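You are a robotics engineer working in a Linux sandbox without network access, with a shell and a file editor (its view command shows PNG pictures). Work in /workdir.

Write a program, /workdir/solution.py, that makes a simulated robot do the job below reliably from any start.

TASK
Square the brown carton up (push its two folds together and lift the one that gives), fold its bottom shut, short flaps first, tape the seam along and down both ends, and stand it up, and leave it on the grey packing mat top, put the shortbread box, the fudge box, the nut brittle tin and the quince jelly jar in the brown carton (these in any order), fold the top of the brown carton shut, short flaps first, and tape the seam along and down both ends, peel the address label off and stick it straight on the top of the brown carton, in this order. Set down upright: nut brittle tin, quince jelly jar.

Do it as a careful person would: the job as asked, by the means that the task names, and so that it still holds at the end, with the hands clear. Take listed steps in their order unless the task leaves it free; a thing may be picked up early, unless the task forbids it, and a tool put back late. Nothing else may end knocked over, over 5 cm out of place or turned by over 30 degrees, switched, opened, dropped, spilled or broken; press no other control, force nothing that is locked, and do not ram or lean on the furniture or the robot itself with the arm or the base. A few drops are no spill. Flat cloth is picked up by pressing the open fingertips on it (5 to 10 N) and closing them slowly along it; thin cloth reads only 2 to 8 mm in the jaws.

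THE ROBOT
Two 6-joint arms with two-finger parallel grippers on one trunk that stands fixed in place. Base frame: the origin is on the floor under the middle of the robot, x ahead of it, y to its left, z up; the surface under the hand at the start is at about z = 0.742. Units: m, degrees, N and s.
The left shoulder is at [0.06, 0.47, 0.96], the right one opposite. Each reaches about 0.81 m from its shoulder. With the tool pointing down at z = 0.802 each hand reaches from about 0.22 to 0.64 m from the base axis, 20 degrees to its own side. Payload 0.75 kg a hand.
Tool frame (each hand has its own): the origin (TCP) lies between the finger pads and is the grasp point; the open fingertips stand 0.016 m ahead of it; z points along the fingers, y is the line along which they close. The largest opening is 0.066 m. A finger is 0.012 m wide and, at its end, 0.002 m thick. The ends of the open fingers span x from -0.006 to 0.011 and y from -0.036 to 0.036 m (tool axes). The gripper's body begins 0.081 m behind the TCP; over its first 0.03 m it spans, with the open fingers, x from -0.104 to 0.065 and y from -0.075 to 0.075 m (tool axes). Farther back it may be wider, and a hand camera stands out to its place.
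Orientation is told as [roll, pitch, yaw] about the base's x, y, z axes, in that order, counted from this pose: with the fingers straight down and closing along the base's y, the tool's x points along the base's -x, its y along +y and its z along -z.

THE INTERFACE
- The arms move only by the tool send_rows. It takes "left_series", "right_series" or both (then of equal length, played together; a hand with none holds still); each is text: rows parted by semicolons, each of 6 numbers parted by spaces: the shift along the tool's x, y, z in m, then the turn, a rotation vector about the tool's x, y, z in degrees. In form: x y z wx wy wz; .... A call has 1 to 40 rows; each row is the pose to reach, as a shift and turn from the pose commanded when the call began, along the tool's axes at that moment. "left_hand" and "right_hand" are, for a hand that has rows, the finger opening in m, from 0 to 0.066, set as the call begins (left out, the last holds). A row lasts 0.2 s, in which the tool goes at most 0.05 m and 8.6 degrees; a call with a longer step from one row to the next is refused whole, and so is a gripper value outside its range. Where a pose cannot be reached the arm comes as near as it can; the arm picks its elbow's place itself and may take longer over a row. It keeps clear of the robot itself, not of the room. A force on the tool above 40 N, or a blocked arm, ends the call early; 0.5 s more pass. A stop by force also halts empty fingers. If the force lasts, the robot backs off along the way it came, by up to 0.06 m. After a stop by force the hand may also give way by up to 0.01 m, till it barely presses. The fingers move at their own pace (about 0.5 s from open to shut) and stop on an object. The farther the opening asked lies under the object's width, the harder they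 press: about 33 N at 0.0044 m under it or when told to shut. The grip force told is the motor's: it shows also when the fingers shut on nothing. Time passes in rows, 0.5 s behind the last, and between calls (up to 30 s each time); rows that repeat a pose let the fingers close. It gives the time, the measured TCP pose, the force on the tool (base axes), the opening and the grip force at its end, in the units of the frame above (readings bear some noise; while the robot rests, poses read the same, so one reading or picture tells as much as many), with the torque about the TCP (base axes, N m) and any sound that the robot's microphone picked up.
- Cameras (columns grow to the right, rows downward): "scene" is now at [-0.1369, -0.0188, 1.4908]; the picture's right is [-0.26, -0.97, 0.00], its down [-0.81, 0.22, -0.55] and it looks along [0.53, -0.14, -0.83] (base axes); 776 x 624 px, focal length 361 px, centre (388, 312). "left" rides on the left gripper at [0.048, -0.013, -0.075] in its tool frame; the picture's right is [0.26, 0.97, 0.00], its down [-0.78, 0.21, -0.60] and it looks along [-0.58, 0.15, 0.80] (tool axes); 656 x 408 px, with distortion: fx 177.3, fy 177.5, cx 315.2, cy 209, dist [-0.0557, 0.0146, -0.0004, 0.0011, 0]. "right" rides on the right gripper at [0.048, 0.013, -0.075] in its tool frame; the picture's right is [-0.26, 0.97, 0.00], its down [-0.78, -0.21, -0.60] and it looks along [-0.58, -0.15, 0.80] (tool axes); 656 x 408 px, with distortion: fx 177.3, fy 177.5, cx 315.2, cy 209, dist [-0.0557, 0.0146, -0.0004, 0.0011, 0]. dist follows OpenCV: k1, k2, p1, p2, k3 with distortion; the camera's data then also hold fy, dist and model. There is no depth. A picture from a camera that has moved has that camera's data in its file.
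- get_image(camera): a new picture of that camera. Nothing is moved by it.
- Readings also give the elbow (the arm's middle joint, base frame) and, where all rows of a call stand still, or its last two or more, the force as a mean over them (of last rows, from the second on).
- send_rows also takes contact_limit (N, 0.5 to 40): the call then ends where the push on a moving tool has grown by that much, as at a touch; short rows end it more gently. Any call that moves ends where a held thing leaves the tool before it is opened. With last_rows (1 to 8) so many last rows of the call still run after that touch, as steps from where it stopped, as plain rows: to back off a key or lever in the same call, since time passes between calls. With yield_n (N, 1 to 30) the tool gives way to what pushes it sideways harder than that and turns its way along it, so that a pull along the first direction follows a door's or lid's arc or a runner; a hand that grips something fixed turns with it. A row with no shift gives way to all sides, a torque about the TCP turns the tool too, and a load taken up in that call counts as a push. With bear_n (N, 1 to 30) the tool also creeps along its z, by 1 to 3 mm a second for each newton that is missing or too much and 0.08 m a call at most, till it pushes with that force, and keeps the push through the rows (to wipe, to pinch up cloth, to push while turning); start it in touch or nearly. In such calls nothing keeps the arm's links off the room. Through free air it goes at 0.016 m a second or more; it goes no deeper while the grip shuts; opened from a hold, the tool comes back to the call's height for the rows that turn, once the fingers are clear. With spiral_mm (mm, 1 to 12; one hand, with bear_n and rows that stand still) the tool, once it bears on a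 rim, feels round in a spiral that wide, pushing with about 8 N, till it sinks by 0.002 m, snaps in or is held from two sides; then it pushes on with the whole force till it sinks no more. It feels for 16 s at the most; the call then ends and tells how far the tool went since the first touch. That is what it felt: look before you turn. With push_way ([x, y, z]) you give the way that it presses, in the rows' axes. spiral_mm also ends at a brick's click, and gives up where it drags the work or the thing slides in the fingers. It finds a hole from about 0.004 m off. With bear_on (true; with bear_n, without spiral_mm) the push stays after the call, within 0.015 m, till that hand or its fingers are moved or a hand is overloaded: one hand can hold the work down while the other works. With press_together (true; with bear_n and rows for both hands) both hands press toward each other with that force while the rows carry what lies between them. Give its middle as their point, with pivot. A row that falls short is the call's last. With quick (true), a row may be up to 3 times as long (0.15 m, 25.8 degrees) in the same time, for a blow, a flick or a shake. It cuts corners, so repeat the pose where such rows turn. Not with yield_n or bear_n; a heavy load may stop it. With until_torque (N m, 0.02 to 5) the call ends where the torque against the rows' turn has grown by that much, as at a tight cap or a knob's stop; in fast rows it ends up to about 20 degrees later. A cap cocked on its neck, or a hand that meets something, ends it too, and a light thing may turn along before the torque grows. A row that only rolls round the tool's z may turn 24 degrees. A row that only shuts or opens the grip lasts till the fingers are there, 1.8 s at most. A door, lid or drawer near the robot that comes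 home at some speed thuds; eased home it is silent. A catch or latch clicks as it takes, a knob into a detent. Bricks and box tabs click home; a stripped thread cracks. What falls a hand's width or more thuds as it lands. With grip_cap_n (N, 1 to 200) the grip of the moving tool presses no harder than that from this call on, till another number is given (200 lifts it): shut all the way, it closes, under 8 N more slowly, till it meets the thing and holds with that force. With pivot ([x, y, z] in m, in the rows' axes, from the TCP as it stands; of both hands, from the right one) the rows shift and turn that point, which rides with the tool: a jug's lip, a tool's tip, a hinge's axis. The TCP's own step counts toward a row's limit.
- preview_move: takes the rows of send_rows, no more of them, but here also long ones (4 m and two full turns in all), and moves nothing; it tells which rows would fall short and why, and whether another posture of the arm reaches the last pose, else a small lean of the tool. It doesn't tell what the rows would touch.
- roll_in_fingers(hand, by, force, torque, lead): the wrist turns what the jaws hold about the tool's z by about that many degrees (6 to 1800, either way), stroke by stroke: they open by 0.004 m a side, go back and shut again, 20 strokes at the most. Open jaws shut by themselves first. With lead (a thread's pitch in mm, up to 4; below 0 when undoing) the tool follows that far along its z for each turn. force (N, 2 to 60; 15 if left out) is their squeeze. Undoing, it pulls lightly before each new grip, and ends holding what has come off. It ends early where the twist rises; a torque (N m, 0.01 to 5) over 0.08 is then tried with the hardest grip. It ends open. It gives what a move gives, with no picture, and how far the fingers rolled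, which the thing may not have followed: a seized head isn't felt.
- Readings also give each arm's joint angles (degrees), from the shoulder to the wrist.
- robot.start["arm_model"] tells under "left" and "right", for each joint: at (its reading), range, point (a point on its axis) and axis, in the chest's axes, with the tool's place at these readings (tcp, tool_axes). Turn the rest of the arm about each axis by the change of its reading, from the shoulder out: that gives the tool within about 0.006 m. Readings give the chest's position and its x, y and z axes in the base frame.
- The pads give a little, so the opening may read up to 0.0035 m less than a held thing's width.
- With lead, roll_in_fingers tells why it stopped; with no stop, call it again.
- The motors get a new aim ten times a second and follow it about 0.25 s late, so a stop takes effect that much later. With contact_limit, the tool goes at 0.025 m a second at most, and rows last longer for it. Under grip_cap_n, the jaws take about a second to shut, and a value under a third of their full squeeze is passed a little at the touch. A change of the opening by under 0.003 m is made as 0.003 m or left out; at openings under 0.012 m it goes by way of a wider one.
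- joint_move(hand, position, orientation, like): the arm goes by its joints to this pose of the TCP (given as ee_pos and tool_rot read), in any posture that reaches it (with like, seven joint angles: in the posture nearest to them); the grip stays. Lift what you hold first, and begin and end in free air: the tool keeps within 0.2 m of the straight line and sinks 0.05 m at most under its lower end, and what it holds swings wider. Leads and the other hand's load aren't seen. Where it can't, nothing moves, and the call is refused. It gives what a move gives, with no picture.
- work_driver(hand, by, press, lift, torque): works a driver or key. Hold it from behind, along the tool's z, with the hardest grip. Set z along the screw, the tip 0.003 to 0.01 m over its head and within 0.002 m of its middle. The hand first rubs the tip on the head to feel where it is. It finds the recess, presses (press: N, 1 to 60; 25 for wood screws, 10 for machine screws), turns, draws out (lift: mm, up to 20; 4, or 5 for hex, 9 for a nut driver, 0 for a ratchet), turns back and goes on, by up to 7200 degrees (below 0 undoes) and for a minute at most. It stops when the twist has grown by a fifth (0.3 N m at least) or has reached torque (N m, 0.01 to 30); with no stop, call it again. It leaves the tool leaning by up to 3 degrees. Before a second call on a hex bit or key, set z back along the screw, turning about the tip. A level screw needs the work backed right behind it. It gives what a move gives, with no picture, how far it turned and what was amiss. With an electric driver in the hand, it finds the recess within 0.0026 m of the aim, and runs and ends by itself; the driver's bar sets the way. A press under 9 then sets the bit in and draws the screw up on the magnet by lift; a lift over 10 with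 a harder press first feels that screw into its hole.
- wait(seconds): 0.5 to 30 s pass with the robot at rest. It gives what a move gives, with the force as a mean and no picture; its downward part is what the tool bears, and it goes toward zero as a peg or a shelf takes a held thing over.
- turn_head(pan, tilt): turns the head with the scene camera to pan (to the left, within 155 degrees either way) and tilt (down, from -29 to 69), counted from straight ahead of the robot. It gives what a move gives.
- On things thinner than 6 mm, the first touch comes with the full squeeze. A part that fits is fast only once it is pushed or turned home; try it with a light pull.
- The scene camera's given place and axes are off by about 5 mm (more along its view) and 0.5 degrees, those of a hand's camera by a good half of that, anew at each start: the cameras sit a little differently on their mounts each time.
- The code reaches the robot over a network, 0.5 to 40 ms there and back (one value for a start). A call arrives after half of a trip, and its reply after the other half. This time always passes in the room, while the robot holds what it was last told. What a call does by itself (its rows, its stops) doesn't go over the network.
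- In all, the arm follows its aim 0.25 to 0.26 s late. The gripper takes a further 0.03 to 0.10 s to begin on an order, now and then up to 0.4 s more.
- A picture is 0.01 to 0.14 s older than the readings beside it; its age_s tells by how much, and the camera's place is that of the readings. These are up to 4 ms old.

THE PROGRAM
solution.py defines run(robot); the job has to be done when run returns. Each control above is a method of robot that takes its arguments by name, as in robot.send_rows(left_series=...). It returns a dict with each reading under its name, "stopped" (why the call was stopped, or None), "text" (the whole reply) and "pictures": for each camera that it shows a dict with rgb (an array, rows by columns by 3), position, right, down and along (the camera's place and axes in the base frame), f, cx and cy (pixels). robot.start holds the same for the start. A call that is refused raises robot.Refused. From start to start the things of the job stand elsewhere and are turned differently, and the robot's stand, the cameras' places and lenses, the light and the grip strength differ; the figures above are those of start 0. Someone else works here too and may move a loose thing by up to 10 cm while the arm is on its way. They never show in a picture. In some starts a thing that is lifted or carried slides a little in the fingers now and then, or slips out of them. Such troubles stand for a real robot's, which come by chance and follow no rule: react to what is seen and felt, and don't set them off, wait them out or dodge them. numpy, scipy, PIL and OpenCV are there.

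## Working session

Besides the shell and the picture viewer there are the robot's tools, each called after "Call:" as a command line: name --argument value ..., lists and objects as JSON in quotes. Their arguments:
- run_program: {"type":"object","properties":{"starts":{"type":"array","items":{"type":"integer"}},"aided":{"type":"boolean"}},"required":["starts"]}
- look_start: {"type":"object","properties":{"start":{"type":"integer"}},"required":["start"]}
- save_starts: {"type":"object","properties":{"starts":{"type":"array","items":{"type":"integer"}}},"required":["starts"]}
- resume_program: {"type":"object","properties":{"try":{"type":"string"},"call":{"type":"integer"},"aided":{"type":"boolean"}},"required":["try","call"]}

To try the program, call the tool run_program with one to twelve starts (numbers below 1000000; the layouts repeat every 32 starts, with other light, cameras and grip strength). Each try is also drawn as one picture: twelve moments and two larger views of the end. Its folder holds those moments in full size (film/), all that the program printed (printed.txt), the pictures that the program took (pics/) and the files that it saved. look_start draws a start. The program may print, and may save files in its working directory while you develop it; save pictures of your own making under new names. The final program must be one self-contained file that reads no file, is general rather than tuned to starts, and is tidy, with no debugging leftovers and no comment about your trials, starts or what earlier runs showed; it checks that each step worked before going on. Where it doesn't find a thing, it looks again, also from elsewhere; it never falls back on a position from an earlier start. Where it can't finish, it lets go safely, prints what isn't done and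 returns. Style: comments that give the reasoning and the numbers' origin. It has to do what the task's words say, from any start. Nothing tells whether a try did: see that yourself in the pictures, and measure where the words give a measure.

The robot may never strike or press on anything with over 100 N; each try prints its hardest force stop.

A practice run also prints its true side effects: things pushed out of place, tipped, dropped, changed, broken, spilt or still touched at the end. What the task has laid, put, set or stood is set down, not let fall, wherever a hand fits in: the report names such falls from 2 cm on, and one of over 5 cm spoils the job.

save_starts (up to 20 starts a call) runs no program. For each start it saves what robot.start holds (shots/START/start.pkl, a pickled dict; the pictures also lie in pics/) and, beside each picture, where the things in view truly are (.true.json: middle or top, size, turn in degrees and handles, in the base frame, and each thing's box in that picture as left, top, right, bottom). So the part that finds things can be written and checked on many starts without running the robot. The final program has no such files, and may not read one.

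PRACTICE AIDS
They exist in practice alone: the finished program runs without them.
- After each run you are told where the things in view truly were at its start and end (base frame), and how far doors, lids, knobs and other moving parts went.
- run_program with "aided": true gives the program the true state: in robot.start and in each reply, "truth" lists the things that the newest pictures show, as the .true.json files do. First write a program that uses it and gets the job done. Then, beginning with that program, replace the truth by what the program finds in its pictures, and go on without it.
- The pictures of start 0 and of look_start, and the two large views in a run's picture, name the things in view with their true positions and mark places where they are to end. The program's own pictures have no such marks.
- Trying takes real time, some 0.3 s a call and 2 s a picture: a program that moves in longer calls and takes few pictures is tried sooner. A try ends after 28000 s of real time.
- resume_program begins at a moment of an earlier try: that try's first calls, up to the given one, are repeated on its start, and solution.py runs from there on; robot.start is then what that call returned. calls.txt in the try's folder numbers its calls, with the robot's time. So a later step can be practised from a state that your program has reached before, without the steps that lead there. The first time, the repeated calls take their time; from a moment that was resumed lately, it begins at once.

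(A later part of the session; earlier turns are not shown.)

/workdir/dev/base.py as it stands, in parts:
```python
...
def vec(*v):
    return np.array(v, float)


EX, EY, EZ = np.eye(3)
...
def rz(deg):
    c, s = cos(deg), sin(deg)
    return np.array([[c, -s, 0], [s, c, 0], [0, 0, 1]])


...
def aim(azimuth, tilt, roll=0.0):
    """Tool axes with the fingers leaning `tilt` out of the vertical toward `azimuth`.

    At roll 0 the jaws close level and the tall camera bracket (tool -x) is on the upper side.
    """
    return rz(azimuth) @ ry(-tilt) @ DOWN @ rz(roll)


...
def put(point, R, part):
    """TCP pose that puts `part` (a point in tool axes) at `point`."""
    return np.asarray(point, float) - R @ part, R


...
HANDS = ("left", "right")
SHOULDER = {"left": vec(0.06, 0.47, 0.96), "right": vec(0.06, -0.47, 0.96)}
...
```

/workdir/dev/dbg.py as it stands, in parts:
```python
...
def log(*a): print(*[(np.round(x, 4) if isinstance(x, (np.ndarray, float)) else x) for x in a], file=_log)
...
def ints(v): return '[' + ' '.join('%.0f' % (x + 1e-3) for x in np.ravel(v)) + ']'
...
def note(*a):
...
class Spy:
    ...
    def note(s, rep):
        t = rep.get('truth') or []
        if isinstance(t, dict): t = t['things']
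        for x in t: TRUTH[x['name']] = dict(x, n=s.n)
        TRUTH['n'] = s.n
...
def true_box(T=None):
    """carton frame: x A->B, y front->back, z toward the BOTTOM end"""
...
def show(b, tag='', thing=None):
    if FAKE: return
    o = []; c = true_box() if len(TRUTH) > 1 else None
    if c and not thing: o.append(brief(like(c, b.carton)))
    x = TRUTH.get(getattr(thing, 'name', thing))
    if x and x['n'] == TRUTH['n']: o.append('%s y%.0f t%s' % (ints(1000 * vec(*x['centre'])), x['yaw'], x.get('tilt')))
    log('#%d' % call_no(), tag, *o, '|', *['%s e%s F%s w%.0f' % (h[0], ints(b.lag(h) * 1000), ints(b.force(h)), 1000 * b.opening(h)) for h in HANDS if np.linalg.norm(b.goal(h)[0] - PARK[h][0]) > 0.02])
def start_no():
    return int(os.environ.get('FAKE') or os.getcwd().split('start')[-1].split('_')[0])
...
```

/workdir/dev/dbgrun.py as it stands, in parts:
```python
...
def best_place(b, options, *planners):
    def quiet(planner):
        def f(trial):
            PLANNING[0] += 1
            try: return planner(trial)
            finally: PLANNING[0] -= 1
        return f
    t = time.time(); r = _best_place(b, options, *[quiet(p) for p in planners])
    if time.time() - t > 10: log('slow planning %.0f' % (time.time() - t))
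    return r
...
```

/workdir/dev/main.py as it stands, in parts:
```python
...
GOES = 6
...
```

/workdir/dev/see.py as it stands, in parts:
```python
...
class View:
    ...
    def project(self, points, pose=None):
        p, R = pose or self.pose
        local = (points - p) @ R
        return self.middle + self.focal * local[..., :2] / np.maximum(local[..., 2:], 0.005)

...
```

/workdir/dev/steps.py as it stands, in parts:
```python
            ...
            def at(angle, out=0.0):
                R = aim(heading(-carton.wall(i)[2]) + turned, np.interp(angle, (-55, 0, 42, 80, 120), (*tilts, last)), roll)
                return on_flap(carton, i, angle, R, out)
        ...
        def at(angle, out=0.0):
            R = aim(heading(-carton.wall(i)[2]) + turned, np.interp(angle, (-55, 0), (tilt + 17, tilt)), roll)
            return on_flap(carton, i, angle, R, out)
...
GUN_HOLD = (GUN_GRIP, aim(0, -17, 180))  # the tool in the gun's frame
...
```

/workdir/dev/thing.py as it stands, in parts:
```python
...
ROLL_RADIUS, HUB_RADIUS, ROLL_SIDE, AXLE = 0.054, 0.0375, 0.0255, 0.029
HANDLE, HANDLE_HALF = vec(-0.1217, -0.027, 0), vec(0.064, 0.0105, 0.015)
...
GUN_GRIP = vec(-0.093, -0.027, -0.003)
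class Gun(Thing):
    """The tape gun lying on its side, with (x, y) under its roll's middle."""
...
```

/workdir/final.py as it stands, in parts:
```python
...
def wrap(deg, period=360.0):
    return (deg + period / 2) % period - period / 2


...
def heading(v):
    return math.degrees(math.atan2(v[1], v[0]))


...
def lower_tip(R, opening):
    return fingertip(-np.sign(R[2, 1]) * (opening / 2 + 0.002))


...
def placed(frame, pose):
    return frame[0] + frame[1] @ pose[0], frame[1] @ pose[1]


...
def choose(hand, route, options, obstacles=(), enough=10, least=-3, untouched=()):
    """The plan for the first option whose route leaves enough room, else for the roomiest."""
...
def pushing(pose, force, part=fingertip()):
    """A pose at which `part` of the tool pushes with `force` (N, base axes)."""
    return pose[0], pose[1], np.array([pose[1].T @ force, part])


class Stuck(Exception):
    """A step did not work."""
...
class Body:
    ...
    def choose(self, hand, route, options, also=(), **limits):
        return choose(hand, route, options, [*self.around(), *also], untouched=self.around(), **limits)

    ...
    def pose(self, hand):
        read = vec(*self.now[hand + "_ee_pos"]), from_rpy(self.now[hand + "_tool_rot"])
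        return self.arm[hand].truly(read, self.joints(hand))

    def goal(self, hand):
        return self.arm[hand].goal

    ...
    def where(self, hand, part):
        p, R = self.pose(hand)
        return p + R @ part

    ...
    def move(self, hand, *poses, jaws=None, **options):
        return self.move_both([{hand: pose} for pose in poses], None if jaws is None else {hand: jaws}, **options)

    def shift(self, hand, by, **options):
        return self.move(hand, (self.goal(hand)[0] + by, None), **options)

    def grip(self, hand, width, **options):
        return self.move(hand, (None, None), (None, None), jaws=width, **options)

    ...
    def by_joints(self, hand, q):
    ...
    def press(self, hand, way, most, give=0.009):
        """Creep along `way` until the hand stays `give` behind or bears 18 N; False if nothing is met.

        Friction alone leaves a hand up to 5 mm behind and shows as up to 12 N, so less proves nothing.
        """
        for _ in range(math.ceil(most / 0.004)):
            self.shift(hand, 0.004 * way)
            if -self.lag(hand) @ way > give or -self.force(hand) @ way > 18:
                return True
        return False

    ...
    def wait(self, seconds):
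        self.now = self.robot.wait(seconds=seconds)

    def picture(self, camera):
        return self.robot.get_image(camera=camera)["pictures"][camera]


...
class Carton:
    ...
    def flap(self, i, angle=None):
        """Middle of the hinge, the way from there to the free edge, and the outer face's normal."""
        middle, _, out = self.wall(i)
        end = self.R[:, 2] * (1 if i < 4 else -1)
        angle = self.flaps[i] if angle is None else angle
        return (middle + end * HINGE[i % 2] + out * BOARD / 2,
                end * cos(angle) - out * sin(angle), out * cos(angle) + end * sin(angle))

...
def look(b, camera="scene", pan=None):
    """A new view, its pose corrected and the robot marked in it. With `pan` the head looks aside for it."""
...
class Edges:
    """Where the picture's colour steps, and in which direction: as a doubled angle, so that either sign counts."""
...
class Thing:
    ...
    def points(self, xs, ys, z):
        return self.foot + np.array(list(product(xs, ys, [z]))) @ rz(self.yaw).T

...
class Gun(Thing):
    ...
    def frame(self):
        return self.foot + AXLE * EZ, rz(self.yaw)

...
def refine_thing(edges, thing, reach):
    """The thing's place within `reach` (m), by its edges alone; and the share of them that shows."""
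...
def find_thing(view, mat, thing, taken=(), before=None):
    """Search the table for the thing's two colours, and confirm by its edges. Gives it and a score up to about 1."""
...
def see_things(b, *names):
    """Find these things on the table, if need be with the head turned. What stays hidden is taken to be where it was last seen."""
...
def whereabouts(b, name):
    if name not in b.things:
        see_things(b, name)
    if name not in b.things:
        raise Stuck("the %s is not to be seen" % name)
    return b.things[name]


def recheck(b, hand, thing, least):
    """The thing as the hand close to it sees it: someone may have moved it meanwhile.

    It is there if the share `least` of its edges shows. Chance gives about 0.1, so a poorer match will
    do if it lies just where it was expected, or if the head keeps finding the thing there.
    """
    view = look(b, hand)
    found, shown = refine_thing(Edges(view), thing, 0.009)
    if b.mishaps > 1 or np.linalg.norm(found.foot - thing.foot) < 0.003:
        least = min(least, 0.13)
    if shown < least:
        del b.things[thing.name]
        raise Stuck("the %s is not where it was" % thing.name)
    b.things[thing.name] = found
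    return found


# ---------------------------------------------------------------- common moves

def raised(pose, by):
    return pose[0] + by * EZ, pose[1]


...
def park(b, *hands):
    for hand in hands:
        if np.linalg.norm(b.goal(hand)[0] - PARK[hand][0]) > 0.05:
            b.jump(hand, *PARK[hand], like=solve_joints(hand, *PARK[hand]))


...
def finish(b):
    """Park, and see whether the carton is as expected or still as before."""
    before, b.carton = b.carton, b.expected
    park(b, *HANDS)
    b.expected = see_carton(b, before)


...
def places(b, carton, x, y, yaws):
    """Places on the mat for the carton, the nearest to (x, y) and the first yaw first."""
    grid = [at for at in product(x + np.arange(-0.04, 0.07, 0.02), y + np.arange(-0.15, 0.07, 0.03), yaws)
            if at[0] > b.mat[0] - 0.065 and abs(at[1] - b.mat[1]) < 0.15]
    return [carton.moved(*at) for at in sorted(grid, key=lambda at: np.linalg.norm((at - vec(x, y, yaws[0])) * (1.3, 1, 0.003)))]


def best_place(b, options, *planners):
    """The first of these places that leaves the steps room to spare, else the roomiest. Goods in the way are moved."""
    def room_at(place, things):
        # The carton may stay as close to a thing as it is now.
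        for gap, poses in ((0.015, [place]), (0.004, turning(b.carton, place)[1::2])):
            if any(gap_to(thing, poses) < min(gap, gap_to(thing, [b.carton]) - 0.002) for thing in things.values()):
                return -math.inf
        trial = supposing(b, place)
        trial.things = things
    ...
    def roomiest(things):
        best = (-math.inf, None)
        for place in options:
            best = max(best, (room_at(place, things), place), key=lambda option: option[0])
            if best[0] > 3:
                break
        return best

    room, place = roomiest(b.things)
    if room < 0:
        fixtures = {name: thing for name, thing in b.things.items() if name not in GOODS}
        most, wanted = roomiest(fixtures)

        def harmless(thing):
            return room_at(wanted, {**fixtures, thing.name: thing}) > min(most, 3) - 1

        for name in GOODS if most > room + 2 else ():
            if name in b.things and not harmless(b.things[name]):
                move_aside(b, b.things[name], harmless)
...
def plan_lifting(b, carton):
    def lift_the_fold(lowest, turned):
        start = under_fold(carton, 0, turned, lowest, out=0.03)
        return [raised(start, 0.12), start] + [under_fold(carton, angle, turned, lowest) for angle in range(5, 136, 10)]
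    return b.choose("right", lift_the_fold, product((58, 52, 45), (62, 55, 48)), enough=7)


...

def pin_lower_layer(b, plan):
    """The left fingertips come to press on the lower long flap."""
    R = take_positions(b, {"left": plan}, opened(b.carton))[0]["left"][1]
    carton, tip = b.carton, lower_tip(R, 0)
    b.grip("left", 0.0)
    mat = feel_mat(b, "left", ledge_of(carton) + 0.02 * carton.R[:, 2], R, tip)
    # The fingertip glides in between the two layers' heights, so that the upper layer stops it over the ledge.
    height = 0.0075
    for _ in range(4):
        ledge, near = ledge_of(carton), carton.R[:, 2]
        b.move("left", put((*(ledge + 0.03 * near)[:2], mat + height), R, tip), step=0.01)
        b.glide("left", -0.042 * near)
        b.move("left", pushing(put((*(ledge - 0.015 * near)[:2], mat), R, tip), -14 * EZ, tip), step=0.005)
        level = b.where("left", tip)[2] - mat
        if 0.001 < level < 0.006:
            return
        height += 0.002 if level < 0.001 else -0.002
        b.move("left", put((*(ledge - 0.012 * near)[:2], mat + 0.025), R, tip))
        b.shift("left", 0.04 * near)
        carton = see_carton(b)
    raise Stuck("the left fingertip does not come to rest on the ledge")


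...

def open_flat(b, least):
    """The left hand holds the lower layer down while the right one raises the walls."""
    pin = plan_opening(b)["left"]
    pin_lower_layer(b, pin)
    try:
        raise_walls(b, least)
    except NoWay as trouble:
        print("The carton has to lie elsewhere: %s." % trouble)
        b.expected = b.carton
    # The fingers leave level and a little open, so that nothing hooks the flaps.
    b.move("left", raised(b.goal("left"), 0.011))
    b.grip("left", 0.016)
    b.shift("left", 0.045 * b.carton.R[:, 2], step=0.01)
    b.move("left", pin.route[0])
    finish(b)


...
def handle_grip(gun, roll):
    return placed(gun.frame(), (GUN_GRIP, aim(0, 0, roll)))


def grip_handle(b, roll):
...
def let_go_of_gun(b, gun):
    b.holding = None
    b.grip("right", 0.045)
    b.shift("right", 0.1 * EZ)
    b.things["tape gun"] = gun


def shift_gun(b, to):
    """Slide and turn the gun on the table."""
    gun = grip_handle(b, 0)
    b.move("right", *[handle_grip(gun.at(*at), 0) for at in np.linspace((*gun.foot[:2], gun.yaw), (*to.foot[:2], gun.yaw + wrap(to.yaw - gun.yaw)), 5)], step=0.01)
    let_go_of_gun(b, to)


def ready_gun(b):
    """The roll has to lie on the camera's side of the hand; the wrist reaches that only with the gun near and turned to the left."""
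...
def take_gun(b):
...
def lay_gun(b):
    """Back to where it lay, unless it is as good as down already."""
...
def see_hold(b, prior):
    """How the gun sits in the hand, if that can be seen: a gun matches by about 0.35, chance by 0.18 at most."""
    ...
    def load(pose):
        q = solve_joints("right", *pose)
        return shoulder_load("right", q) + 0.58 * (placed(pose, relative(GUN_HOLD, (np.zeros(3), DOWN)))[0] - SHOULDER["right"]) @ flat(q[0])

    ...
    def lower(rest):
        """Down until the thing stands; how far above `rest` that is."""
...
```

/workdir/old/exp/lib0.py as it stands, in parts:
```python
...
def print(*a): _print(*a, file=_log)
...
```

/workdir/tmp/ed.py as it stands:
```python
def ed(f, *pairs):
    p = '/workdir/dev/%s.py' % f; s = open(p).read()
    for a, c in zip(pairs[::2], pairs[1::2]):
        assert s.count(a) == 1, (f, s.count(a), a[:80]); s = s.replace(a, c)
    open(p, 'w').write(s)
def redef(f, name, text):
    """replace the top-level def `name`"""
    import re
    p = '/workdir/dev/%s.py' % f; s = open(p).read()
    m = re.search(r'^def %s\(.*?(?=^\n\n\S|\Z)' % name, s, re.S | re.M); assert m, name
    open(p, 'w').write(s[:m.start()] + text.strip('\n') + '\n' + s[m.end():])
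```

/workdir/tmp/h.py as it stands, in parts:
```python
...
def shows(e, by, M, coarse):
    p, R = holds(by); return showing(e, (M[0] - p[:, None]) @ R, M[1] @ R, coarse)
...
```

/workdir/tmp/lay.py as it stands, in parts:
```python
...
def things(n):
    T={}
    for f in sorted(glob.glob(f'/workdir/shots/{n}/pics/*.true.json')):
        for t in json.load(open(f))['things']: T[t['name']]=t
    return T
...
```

```bash
cd /workdir/tmp; cat > p.py <<'EOF'
from ed import *
ed('base', '''        Friction alone leaves a hand up to 5 mm behind and shows as up to 12 N, so less proves nothing.
        """
        for _ in range(math.ceil(most / 0.004)):
            self.shift(hand, 0.004 * way)''', '''        Friction alone leaves a hand up to 5 mm behind and shows as up to 12 N, so less proves nothing.
        The arm is the stiffer the nearer the hand is to its shoulder, so there the steps are shorter.
        """
        step = np.interp(np.linalg.norm((self.goal(hand)[0] - SHOULDER[hand])[:2]), (0.32, 0.5), (0.002, 0.004))
        for _ in range(math.ceil(most / step)):
            self.shift(hand, step * way)''')
ed('steps', '''    return b.choose("right", lift_the_fold, product((58, 52, 45), (62, 55, 48)), enough=7)
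''', '''
    plan = b.choose("right", lift_the_fold, product((58, 52, 45), (62, 55, 48)), enough=7)
    # The fingertip starts on the table, which ends 0.19 before the mat's middle.
    p, R = plan.route[1]
    return plan._replace(room=min(plan.room, 500 * ((p + R @ lower_tip(R, 0.06))[0] - b.mat[0] + 0.185)))
''',
'''    """The left fingertips come to press on the lower long flap."""''', '''    """The left fingertips come to press on the lower long flap: with 12 N, as it slips away under 10 and they bite into it from 14 on."""''',
'-14 * EZ, tip), step=0.005)', '-PIN_FORCE * EZ, tip), step=0.005)',
'def pin_lower_layer(b, plan):', 'PIN_FORCE = 12\ndef pin_lower_layer(b, plan):',
'''    # The fingers leave level and a little open, so that nothing hooks the flaps.
    b.move("left", raised(b.goal("left"), 0.011))
    b.grip("left", 0.016)
    b.shift("left", 0.045 * b.carton.R[:, 2], step=0.01); show(b, 'unpinned')
    b.move("left", pin.route[0])
    finish(b)
''', '''    unpin(b); show(b, 'unpinned')
    b.move("left", *pin.route[1::-1])
    finish(b)
''',
'def open_flat(b, least):', '''def unpin(b):
    """A fingertip that has bitten into the card would take the carton along, so it is rocked off the flap under light pressure."""
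    R = b.goal("left")[1]
    tip = lower_tip(R, 0)
    point, near = b.goal("left")[0] + R @ tip, b.carton.R[:, 2]
    b.move("left", *[pushing(put(point + 0.005 * k * near, R @ rz(15 * (-1) ** k), tip), -6 * EZ, tip) for k in range(7)])
    b.move("left", put(point + 0.04 * near + 0.015 * EZ, R, tip))


def open_flat(b, least):''',
'def best_place(b, options, *planners):', 'def best_place(b, options, *planners, enough=3):',
'            if best[0] > 3:', '            if best[0] > enough:',
'    if room < 0:\n        fixtures', '    if room < min(0, enough):\n        fixtures',
'min(most, 3) - 1', 'min(most, enough) - 1')
redef('steps', 'recheck', '''def recheck(b, hand, thing, least):
    """The thing as the hand close to it sees it: someone may have moved it meanwhile.

    It is there if the share `least` of its edges shows. Chance gives about 0.1, so a poorer match will
    do if it lies just where it was expected. If the head keeps finding it there, the head is trusted.
    """
    view = look(b, hand)
    found, shown = refine_thing(Edges(view), thing, 0.009)
    note('recheck', b, view, found, shown)
    if b.mishaps or np.linalg.norm(found.foot - thing.foot) < 0.005:
        least = min(least, 0.13)
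    if shown > least:
        b.things[thing.name] = found
    elif b.doubted.pop(thing.name, None) is None:
        b.doubted[thing.name] = b.things.pop(thing.name)
        raise Stuck("the %s is not where it was" % thing.name)
    return b.things[thing.name]
''')
EOF
echo; cat ed.py; grep -n "recheck" ../dev/*.py | cut -c1-150; grep -n "#.* recheck" ../runs/082_start78/log.txt | head; grep -h " recheck " ../runs/08[0-2]*/log.txt | awk '{print $3, $(NF-3)}' | sort | awk '{a[$1]=a[$1]" "$2} END {for (k in a) print k, a[k]}' | sed 's/0\././g' | cut -c1-700
```

```text
def ed(f, *pairs):
    p = '/workdir/dev/%s.py' % f; s = open(p).read()
    for a, c in zip(pairs[::2], pairs[1::2]):
        assert s.count(a) == 1, (f, s.count(a), a[:80]); s = s.replace(a, c)
    open(p, 'w').write(s)
def redef(f, name, text):
    """replace the top-level def `name`"""
    import re
    p = '/workdir/dev/%s.py' % f; s = open(p).read()
    m = re.search(r'^def %s\(.*?(?=^\n\n\S|\Z)' % name, s, re.S | re.M); assert m, name
    open(p, 'w').write(s[:m.start()] + text.strip('\n') + '\n' + s[m.end():])
../dev/dbg.py:48:    elif k in ('thing', 'recheck'):
../dev/dbgrun.py:23:    def recheck(b, hand, thing, share=1): return thing
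../dev/pack.py:52:    found = recheck(b, hand, thing, 0.27)
../dev/pack.py:56:    recheck(b, hand, found, 0.135)
../dev/pack.py:239:    feeder = recheck(b, "left", feeder, 0.2)
../dev/steps.py:50:def recheck(b, hand, thing, least):
../dev/steps.py:58:    note('recheck', b, view, found, shown)
../dev/steps.py:657:    gun = recheck(b, "right", b.things["tape gun"], 0.15)
../dev/steps.py:660:    recheck(b, "right", gun, 0.075)
112:#216 recheck tape gun [465 -348 366] score 0.28 err[1 2 1]
113:#221 recheck tape gun [465 -348 366] score 0.20 err[0 2 1]
150:#300 recheck tape gun [464 -351 39] score 0.23 err[2 0 1]
151:#303 recheck tape gun [463 -351 39] score 0.12 err[1 0 1]
237:#468 recheck fudge box [284 200 89] score 0.31 err[0 -1 0]
239:#470 recheck fudge box [284 201 89] score 0.30 err[0 -0 0]
246:#485 recheck fudge box [262 18 112] score 0.30 err[0 -1 0]
248:#487 recheck fudge box [253 9 118] score 0.00 err[-9 -10 6]
263:#498 recheck fudge box [262 18 113] score 0.31 err[0 -1 1]
265:#503 recheck fudge box [253 9 119] score 0.00 err[-9 -10 7]
tape  .10 .12 .12 .12 .13 .13 .13 .14 .14 .14 .14 .14 .14 .15 .15 .15 .15 .15 .16 .16 .16 .17 .18 .19 .19 .19 .19 .20 .20 .20 .21 .21 .21 .21 .22 .22 .22 .22 .22 .22 .22 .22 .23 .23 .23 .23 .24 .24 .24 .24 .24 .24 .25 .26 .26 .26 .26 .26 .27 .27 .27 .27 .27 .28 .28 .29 .29 .29 .29 .30 .30 .30 .30 .31 .31 .31
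fudge  .00 .00 .00 .00 .10 .20 .24 .25 .26 .26 .27 .28 .28 .29 .29 .29 .30 .30 .30 .30 .30 .30 .30 .31 .31 .31 .31 .31 .31 .31 .31 .31 .32 .32 .33 .33 .33 .33 .33 .34 .34 .34 .34 .34 .34 .34 .35 .35 .35 .35 .36 .36
nut  .03 .20 .24 .25 .25 .26 .28 .29 .30 .33 .34 .34 .34 .36 .36 .37 .37 .37 .38 .38 .38 .39 .39 .39 .40 .40 .40 .40 .41 .41 .41 .41 .42 .42 .43 .43 .43 .44 .44 .45 .45 .46
shortbread  .10 .27 .29 .29 .29 .29 .30 .30 .30 .31 .31 .31 .32 .32 .32 .32 .32 .32 .33 .33 .33 .34 .34 .34 .34 .34 .34 .34 .34 .35 .35 .36 .36 .36 .36 .37 .37 .37 .38 .39
label  .27 .27 .29 .30 .35 .35 .36 .37 .38 .39
quince  .24 .30 .32 .32 .33 .33 .33 .33 .34 .34 .34 .34 .35 .35 .35 .35 .35 .35 .35 .35 .36 .36 .37 .37 .37 .37 .37 .38 .38 .39 .40 .40 .41 .42
```

```bash
cd /workdir; sed -n '/^def look/,/^def /p' dev/see.py | head -40; sed -n '/^class Edges/,/^def /p' dev/see.py dev/find.py | head -50; python3 tmp/V.py 'runs/082_start78/views/048[57]*'
```

```text
def look(b, camera="scene", pan=None):
    """A new view, its pose corrected and the robot marked in it. With `pan` the head looks aside for it."""
    if pan is not None:
        b.robot.turn_head(**{**HEAD, "pan": pan})
    view = View(b.picture(camera))
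    if pan is not None:
        b.robot.turn_head(**HEAD)
    view.pose = nudged(view.told if camera == "scene" else b.arm[camera].truly(view.told, b.joints(camera)), b.mount[camera])
    for hand in HANDS:
        solids = arm_solids(hand, b.pose(hand), b.joints(hand), b.opening(hand))
        view.hide(solids[:2] if hand == camera else solids, 3)
    return view


def sighting_poses(hand, mat, count):
class Edges:
    """Where the picture's colour steps, and in which direction: as a doubled angle, so that either sign counts."""

    def __init__(self, view):
        self.view = view
        r, g, b = np.moveaxis(np.log(blur(view.rgb, 0.6) + 20), 2, 0)
        # Card and wood differ more in hue than in brightness, and hue is grainier.
        dy, dx = np.gradient(np.array([g, blur(2.5 * (r - g), 0.7), blur(1.5 * (b - g), 0.7)]), axis=(1, 2))
        size = np.sqrt((dx ** 2 + dy ** 2).sum(axis=0))
        field = np.dstack([(dx ** 2 - dy ** 2).sum(axis=0), (2 * dx * dy).sum(axis=0)]) / ((size + 1e-6) * (size + 0.1))[..., None]
        # Taking off the local mean leaves nothing of the wood's grain.
        self.fine, self.coarse = ((blur(field, sigma) - blur(field, 5)) * view.free[..., None] for sigma in (0.5, 1.8))

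    def showing(self, points, pieces, coarse=False):
        """How clearly each piece of edge shows, and its length in pixels."""
        pixels = self.view.project(points)
        u, v = np.moveaxis(self.view.project(points + pieces) - pixels, -1, 0)
        field = sample(self.coarse if coarse else self.fine, pixels)
        return (field[..., 0] * (v * v - u * u) - 2 * field[..., 1] * u * v) / (u * u + v * v + 1e-12), np.hypot(u, v)

    def along(self, points, pieces, coarse=False):
        """The length (pixels) of these pieces of edge, weighted by how clearly each shows."""
        return np.multiply(*self.showing(points, pieces, coarse)).sum(axis=-1)

    def length(self, points, pieces):
        """The length (pixels) of as much of these pieces as is in view."""
        pixels = self.view.project(points)
        return np.linalg.norm(self.view.project(points + pieces) - pixels, axis=1) @ sample(self.view.free, pixels).clip(0.3)


def card_evidence(view, mat):Traceback (most recent call last):
  File "/workdir/tmp/V.py", line 27, in <module>
    sheet(ims, 2 if len(ims) > 1 else 1, [f.split('runs/')[1].replace('views/', '') for f in fs])
    ~~~~~^^^^^^^^^^^^^^^^^^^^^^^^^^^^^^^^^^^^^^^^^^^^^^^^^^^^^^^^^^^^^^^^^^^^^^^^^^^^^^^^^^^^^^^^
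  File "/workdir/tmp/V.py", line 18, in sheet
    h, w = max(i.shape[0] for i in ims), max(i.shape[1] for i in ims); S = np.zeros((h * -(-len(ims) // cols), w * cols, 3), np.uint8)
           ~~~^^^^^^^^^^^^^^^^^^^^^^^^^
ValueError: max() iterable argument is empty
```

View /workdir/tmp/m.png

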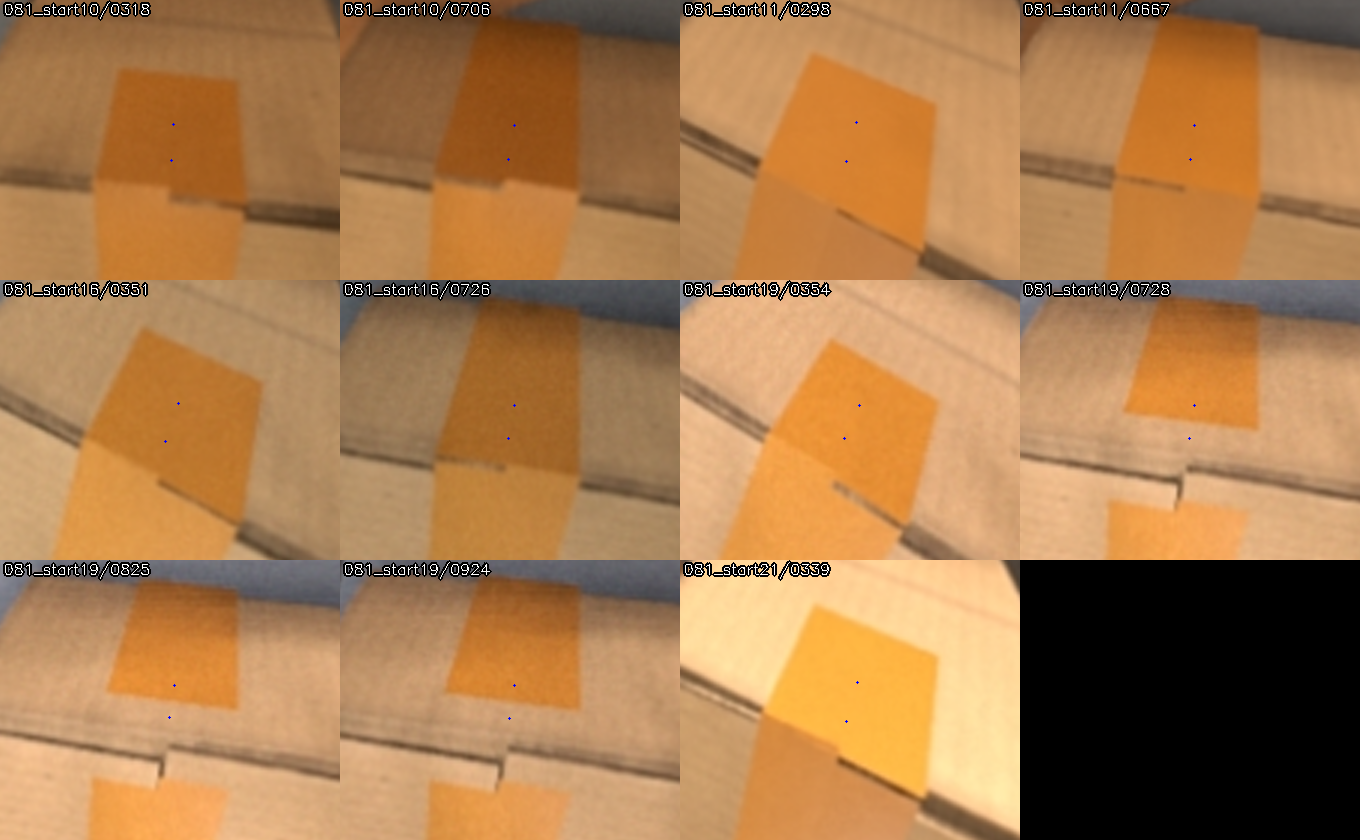

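```bash
cd /workdir; sed -n '/def hide/,/def /p' dev/see.py; python3 - <<'EOF'
import pickle,glob,numpy as np
for f in sorted(glob.glob('/workdir/runs/082_start78/views/04[89]*rech*')):
    d=pickle.load(open(f,'rb')); print(f[-22:], np.unpackbits(d['free']).mean(), d['pose'][0], d['pose'][1][:,2])
EOF
```

```text
    def hide(self, solids, margin):
        """Mark what lies behind these convex solids."""
        covered = np.zeros(self.free.shape, np.uint8)
        for points in solids:
            cv2.fillConvexPoly(covered, cv2.convexHull(np.int32(self.project(points).clip(-9999, 9999))), 1)
        self.free[cv2.dilate(covered, np.ones((2 * margin + 1,) * 2, np.uint8)) > 0] = 0


class Stencil:
    """Evidence for a thing (-1 to 1 for each pixel) in a window around `point`, at twice the picture's size."""

    def __init__(self, view, evidence, point, radius):
s/0485_recheck_fud.pkl 0.4652042981826877 [0.26075068 0.06756395 0.91171802] [ 0.07970719 -0.59149433 -0.80235979]
s/0487_recheck_fud.pkl 0.0 [0.26112936 0.06702516 0.87778041] [ 0.07573077 -0.59259716 -0.80193108]
s/0498_recheck_fud.pkl 0.4660748445719751 [0.26134832 0.0670929  0.91491412] [ 0.08233764 -0.59176318 -0.80189579]
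```

```bash
cd /workdir/tmp; sed -n '/def project/,/def /p' ../dev/see.py | head -12; python3 - <<'EOF'
s=open('p.py').read(); i=s.index("redef('steps', 'recheck'"); s=s[:i]
s+='''
ed('steps', 'np.linalg.norm(found.foot - thing.foot) < 0.003', 'np.linalg.norm(found.foot - thing.foot) < 0.005',
'plan_opening, plan_standing_up)' if False else 'def see_things(b, *names):', 'def see_things(b, *names):',
"""            thing, score = find_thing(view, b.mat, blank(name), taken, b.things.get(name))
""", """            thing, score = find_thing(view, b.mat, blank(name), taken, b.things.get(name))
            if name == "tape gun" and b.gun_home and score < 0.8:  # it may have fallen
                thing, score = max((thing, score), find_thing(view, b.mat, OverturnedGun(name), taken), key=lambda found: found[1])
""")
ed('see', """        for points in solids:
            cv2.fillConvexPoly(covered, cv2.convexHull(np.int32(self.project(points).clip(-9999, 9999))), 1)
""", """        for points in solids:
            ahead = points[(points - self.pose[0]) @ self.pose[1][:, 2] > 0.02]
            if len(ahead) > 2:
                cv2.fillConvexPoly(covered, cv2.convexHull(np.int32(self.project(ahead).clip(-9999, 9999))), 1)
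""")
ed('main', """        place = best_place(b, [b.carton] + places(b, b.carton, 0.48, -0.13, (-112, -120, -104)), plan_opening, plan_standing_up)
""", """        options = [b.carton] + places(b, b.carton, 0.48, -0.13, (-112, -120, -104))
        place = best_place(b, options, plan_opening, plan_standing_up, enough=3 - 0.8 * moves)
""",
"""    if np.linalg.norm(gun.foot - b.gun_home.foot) > 0.015 or abs(wrap(gun.yaw - b.gun_home.yaw)) > 10:
        shift_gun(b, b.gun_home)
    park(b, *HANDS)
""", """    place_gun(b, b.gun_home, 0.015, (-10, 10))
""",
"""    gun = whereabouts(b, "tape gun")
    place_gun""", """    place_gun""")
ed('pack', "        if lower(route[7]) > 0.012:", "        if lower(route[7]) > (0.012 if thing.round else 0.017):")
ed('thing', """    \\"\\"\\"The tape gun lying on its side, with (x, y) under its roll's middle.\\"\\"\\"
""", """    \\"\\"\\"The tape gun lying on its side, with (x, y) under its roll's middle.\\"\\"\\"

    mirror = vec(1, 1, 1)
""",
"x, y, z = ((points - self.frame()[0]) @ self.frame()[1]).T", "x, y, z = ((points - self.frame()[0]) @ self.frame()[1] * self.mirror).T",
"[HANDLE[1]], AXLE + 0.012", "[(HANDLE * self.mirror)[1]], AXLE + 0.012",
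"((p + R @ HANDLE)[None]", "((p + R @ (HANDLE * self.mirror))[None]",
"def blank(name):", """class OverturnedGun(Gun):
    mirror = vec(1, -1, 1)


def blank(name):""")
ed('steps', "    return placed(gun.frame(), (GUN_GRIP, aim(0, 0, roll)))", "    return placed(gun.frame(), (GUN_GRIP * gun.mirror, aim(0, 0, roll)))")
redef('steps', 'shift_gun', """def shift_gun(b, to):
    \\"\\"\\"Slide and turn the gun on the table: all the way, or as far as the wrist allows.\\"\\"\\"
    def way(gun, share):
        by = vec(*(to.foot - gun.foot)[:2], wrap(to.yaw - gun.yaw))
        return [gun.at(*(vec(*gun.foot[:2], gun.yaw) + part * by)) for part in np.linspace(0, share, 6)]

    def slide_the_gun(share, roll):
        return [handle_grip(gun, roll) for gun in way(whereabouts(b, "tape gun"), share)]

    share, roll = choose("right", slide_the_gun, product((1, 0.5), (0, 180)), enough=2).option
    guns = way(grip_handle(b, roll), share)
    b.move("right", *[handle_grip(gun, roll) for gun in guns], step=0.01)
    let_go_of_gun(b, guns[-1])
    park(b, "right")


def place_gun(b, to, distance, turns):
    \\"\\"\\"See to it that the gun lies the right side up, within `distance` of a place and `turns` of its direction.\\"\\"\\"
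    for _ in range(4):
        gun = whereabouts(b, "tape gun")
        if np.linalg.norm(gun.foot - to.foot) > distance or not turns[0] < wrap(gun.yaw - to.yaw) < turns[1]:
            shift_gun(b, to)
        elif isinstance(gun, OverturnedGun):
            take_gun(b)
            lay_gun(b)
        else:
            return
        see_things(b, "tape gun")
    raise Stuck("the tape gun does not get into its place")
""")
redef('steps', 'ready_gun', """def ready_gun(b):
    \\"\\"\\"The roll has to lie on the camera's side of the hand; the wrist reaches that only with the gun near and turned to the left.\\"\\"\\"
    home = b.gun_home.at(min(b.gun_home.foot[0], 0.53), b.gun_home.foot[1], b.gun_home.yaw)
    handy = heading(handle_grip(home, 0)[0] - SHOULDER["right"]) + 25
    place_gun(b, home.at(*home.foot[:2], max(handy, wrap(home.yaw))), 0.025, (-5, 20))
""")
ed('steps', """# With the fingers pointing up, the gun swings back until its roll rests on a finger, which is a hold that repeats.
GUN_POSTURES = np.array([(-25, 10, 70, 0, 90, 80), (-25, 10, 85, 0, 40, 0), (-25, 10, 90, 0, -15, 0), (-25, 10, 90, 0, -85, 0), (-10, 10, 90, 0, -35, 0)], float)
""", """def gun_postures(b):
    \\"\\"\\"With the fingers pointing up, the gun swings back until its roll rests on a finger, which is a hold that repeats.

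    In case it slips, this is done over the free table between the carton and the rack, 0.5 right of the mat's middle.
    \\"\\"\\"
    azimuth = min(-2, heading(vec(0.5, (b.mat[1] - 0.5 - 0.33) / 2, 0) - SHOULDER["right"]))
    return [vec(azimuth, *q) for q in ((-10, 90, 0, 90, 80), (-10, 105, 0, 40, 0), (-10, 110, 0, -15, 0), (-10, 110, 0, -85, 0), (0, 100, 0, -35, 0))]
""",
"""    gun = b.holding = grip_handle(b, 180)
    del b.things["tape gun"]
    b.move("right", *gun_swing(gun), step=0.02)
""", """    \\"\\"\\"An overturned gun is gripped the other way round, so that it turns over as it swings.\\"\\"\\"
    roll = 0 if isinstance(whereabouts(b, "tape gun"), OverturnedGun) else 180
    gun = grip_handle(b, roll)
    b.holding = Gun(gun.name, *gun.foot[:2], gun.yaw)
    del b.things["tape gun"]
    b.move("right", *gun_swing(gun, roll), step=0.02)
""",
"for q in GUN_POSTURES[:-1]:", "for q in gun_postures(b)[:-1]:",
"GUN_POSTURES[-1])", "gun_postures(b)[-1])",
"for q in GUN_POSTURES[2::-1]:", "for q in gun_postures(b)[2::-1]:",
"def gun_swing(gun):", "def gun_swing(gun, roll=180):",
"    p, R = handle_grip(gun, 180)\\n    return [(p + 0.2", "    p, R = handle_grip(gun, roll)\\n    return [(p + 0.2")
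'''
open('p.py','w').write(s)
EOF
python3 p.py && cd .. && cat > dev/x6.py <<'EOF'


PIN_FORCE = 16
STARTS = [72, 66, 83, 65, 71, 91, 87, 93, 78, 79, 82, 88]
def unpin(b):
    k = STARTS.index(start_no()); how = ('roll', 'yaw', 'roll', 'plain')[k % 4]
    R = b.goal("left")[1]; tip = lower_tip(R, 0)
    point, near = b.goal("left")[0] + R @ tip, b.carton.R[:, 2]
    b.picture('scene'); c0 = true_box().centre; o = []
    for j in range(7):
        Rj = {'roll': R @ rz(15 * (-1) ** j), 'yaw': rz(8 * (-1) ** j) @ R, 'plain': R}[how]
        b.move("left", pushing(put(point + 0.005 * j * near, Rj, tip), -6 * EZ, tip))
        o.append('%.0f/%.0f' % (1000 * (b.where('left', tip)[2] - point[2]), 1000 * (true_box().centre - c0) @ near))
    b.move("left", put(point + 0.04 * near + 0.015 * EZ, R, tip))
    log('UNPIN', how, *o, 'end %.0f' % (1000 * (true_box().centre - c0) @ near))

def gun_truth(b, tag):
    b.picture('scene'); g = TRUTH.get('red tape gun'); log('GUN', tag, g['n'] == TRUTH['n'], ints(1000 * vec(*g['centre'])), g['yaw'], g.get('tilt'), ints(1000 * vec(*g['handles'][0])))
DROPPED = []
def experiment(b):
    k = STARTS.index(start_no())
    ready_gun(b); gun_truth(b, 'ready')
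    if not DROPPED:
        DROPPED.append(1); take_gun(b); log('hold', see_hold(b, GUN_HOLD) is not None)
        if k % 6 != 5:
            for q in gun_postures(b)[2::-1][:(0, 1, 1, 2, 3)[k % 6]]: b.by_joints("right", q)
            b.grip("right", 0.04); b.wait(1); gun_truth(b, 'dropped'); raise Stuck('dropped')
        lay_gun(b); gun_truth(b, 'laid')
    see_things(b, 'tape gun'); place_gun(b, b.gun_home, 0.015, (-10, 10)); gun_truth(b, 'home')
STAGES = STAGES[:3] + (("x", experiment),); GOES = 3
EOF
./mk && ./fk 0 1 10 14 16 23 | cut -c1-330
```

```text
    def project(self, points, pose=None):
        p, R = pose or self.pose
        local = (points - p) @ R
        return self.middle + self.focal * local[..., :2] / np.maximum(local[..., 2:], 0.005)

    def onto(self, pixels, height):
0: fake 0 calls 4 Traceback (most recent call last):   File "/workdir/dev/fake.py", line 40, in <module>     if time.time() - T0 > LIMIT or not work_at(b, *STAGES[k]): log('GAVE UP'); return     stage(b)     place = best_place(b, options, plan_opening, plan_standing_up, enough=3 - 0.8 * moves) TypeError: best_place() got an unex
1: fake 1 calls 16 Traceback (most recent call last):   File "/workdir/dev/fake.py", line 40, in <module>     if time.time() - T0 > LIMIT or not work_at(b, *STAGES[k]): log('GAVE UP'); return     stage(b)     place = best_place(b, options, plan_opening, plan_standing_up, enough=3 - 0.8 * moves) TypeError: best_place() got an une
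10: fake 10 calls 4 Traceback (most recent call last):   File "/workdir/dev/fake.py", line 40, in <module>     if time.time() - T0 > LIMIT or not work_at(b, *STAGES[k]): log('GAVE UP'); return     stage(b)     place = best_place(b, options, plan_opening, plan_standing_up, enough=3 - 0.8 * moves) TypeError: best_place() got an un
14: fake 14 calls 4 Traceback (most recent call last):   File "/workdir/dev/fake.py", line 40, in <module>     if time.time() - T0 > LIMIT or not work_at(b, *STAGES[k]): log('GAVE UP'); return     stage(b)     place = best_place(b, options, plan_opening, plan_standing_up, enough=3 - 0.8 * moves) TypeError: best_place() got an un
16: fake 16 calls 4 Traceback (most recent call last):   File "/workdir/dev/fake.py", line 40, in <module>     if time.time() - T0 > LIMIT or not work_at(b, *STAGES[k]): log('GAVE UP'); return     stage(b)     place = best_place(b, options, plan_opening, plan_standing_up, enough=3 - 0.8 * moves) TypeError: best_place() got an un
23: fake 23 calls 4 Traceback (most recent call last):   File "/workdir/dev/fake.py", line 40, in <module>     if time.time() - T0 > LIMIT or not work_at(b, *STAGES[k]): log('GAVE UP'); return     stage(b)     place = best_place(b, options, plan_opening, plan_standing_up, enough=3 - 0.8 * moves) TypeError: best_place() got an un
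```

```bash
cd /workdir; sed -i 's/^def best_place(b, options, \*planners):/def best_place(b, options, *planners, **k):/; s/\*\[quiet(p) for p in planners\])/*[quiet(p) for p in planners], **k)/' dev/dbgrun.py; ./mk && ./fk 0 1 10 14 16 23 | cut -c1-330; grep -h "slide_the_gun" tmp/fake/{0,1,10,14,16,23}/log.txt | cut -c1-100
```

```text
0: fake 0 ok: calls 516 time 882  | mv 7 carry 6 drag 1 low:  
1: fake 1 ok: calls 545 time 926  | mv 9 carry 6 drag 1 low: tape_the_seam:0  
10: fake 10 ok: calls 499 time 858  | mv 7 carry 6 drag 1 low:  
14: fake 14 ok: calls 526 time 899  | mv 8 carry 6 drag 1 low:  
16: fake 16 ok: calls 530 time 905  | mv 8 carry 6 drag 1 low: tape_the_seam:0  
23: fake 23 ok: calls 526 time 897  | mv 8 carry 6 drag 1 low: tape_the_seam:0  
r slide_the_gun room 28 [1, 0] [-4 20 128 0 32 -9] 
r slide_the_gun room 28 [1, 0] [-8 22 125 0 33 -29] 
r slide_the_gun room 30 [1, 0] [-14 40 89 0 52 -29] 
r slide_the_gun room 30 [1, 0] [-17 30 108 0 42 -32] 
r slide_the_gun room 26 [1, 0] [14 21 127 0 33 9] 
r slide_the_gun room 26 [1, 0] [5 24 120 0 36 -33] 
r slide_the_gun room 31 [1, 0] [-3 32 105 0 44 -8] 
r slide_the_gun room 31 [1, 0] [-7 29 110 0 41 -28] 
r slide_the_gun room 27 [1, 0] [11 33 103 0 44 6] 
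r slide_the_gun room 27 [1, 0] [5 31 105 0 43 -32] 
```

```bash
cd /workdir; ./mk 4 x6; tail -3 solution.py
```

```text
        lay_gun(b); gun_truth(b, 'laid')
    see_things(b, 'tape gun'); place_gun(b, b.gun_home, 0.015, (-10, 10)); gun_truth(b, 'home')
STAGES = STAGES[:3] + (("x", experiment),); GOES = 3
```

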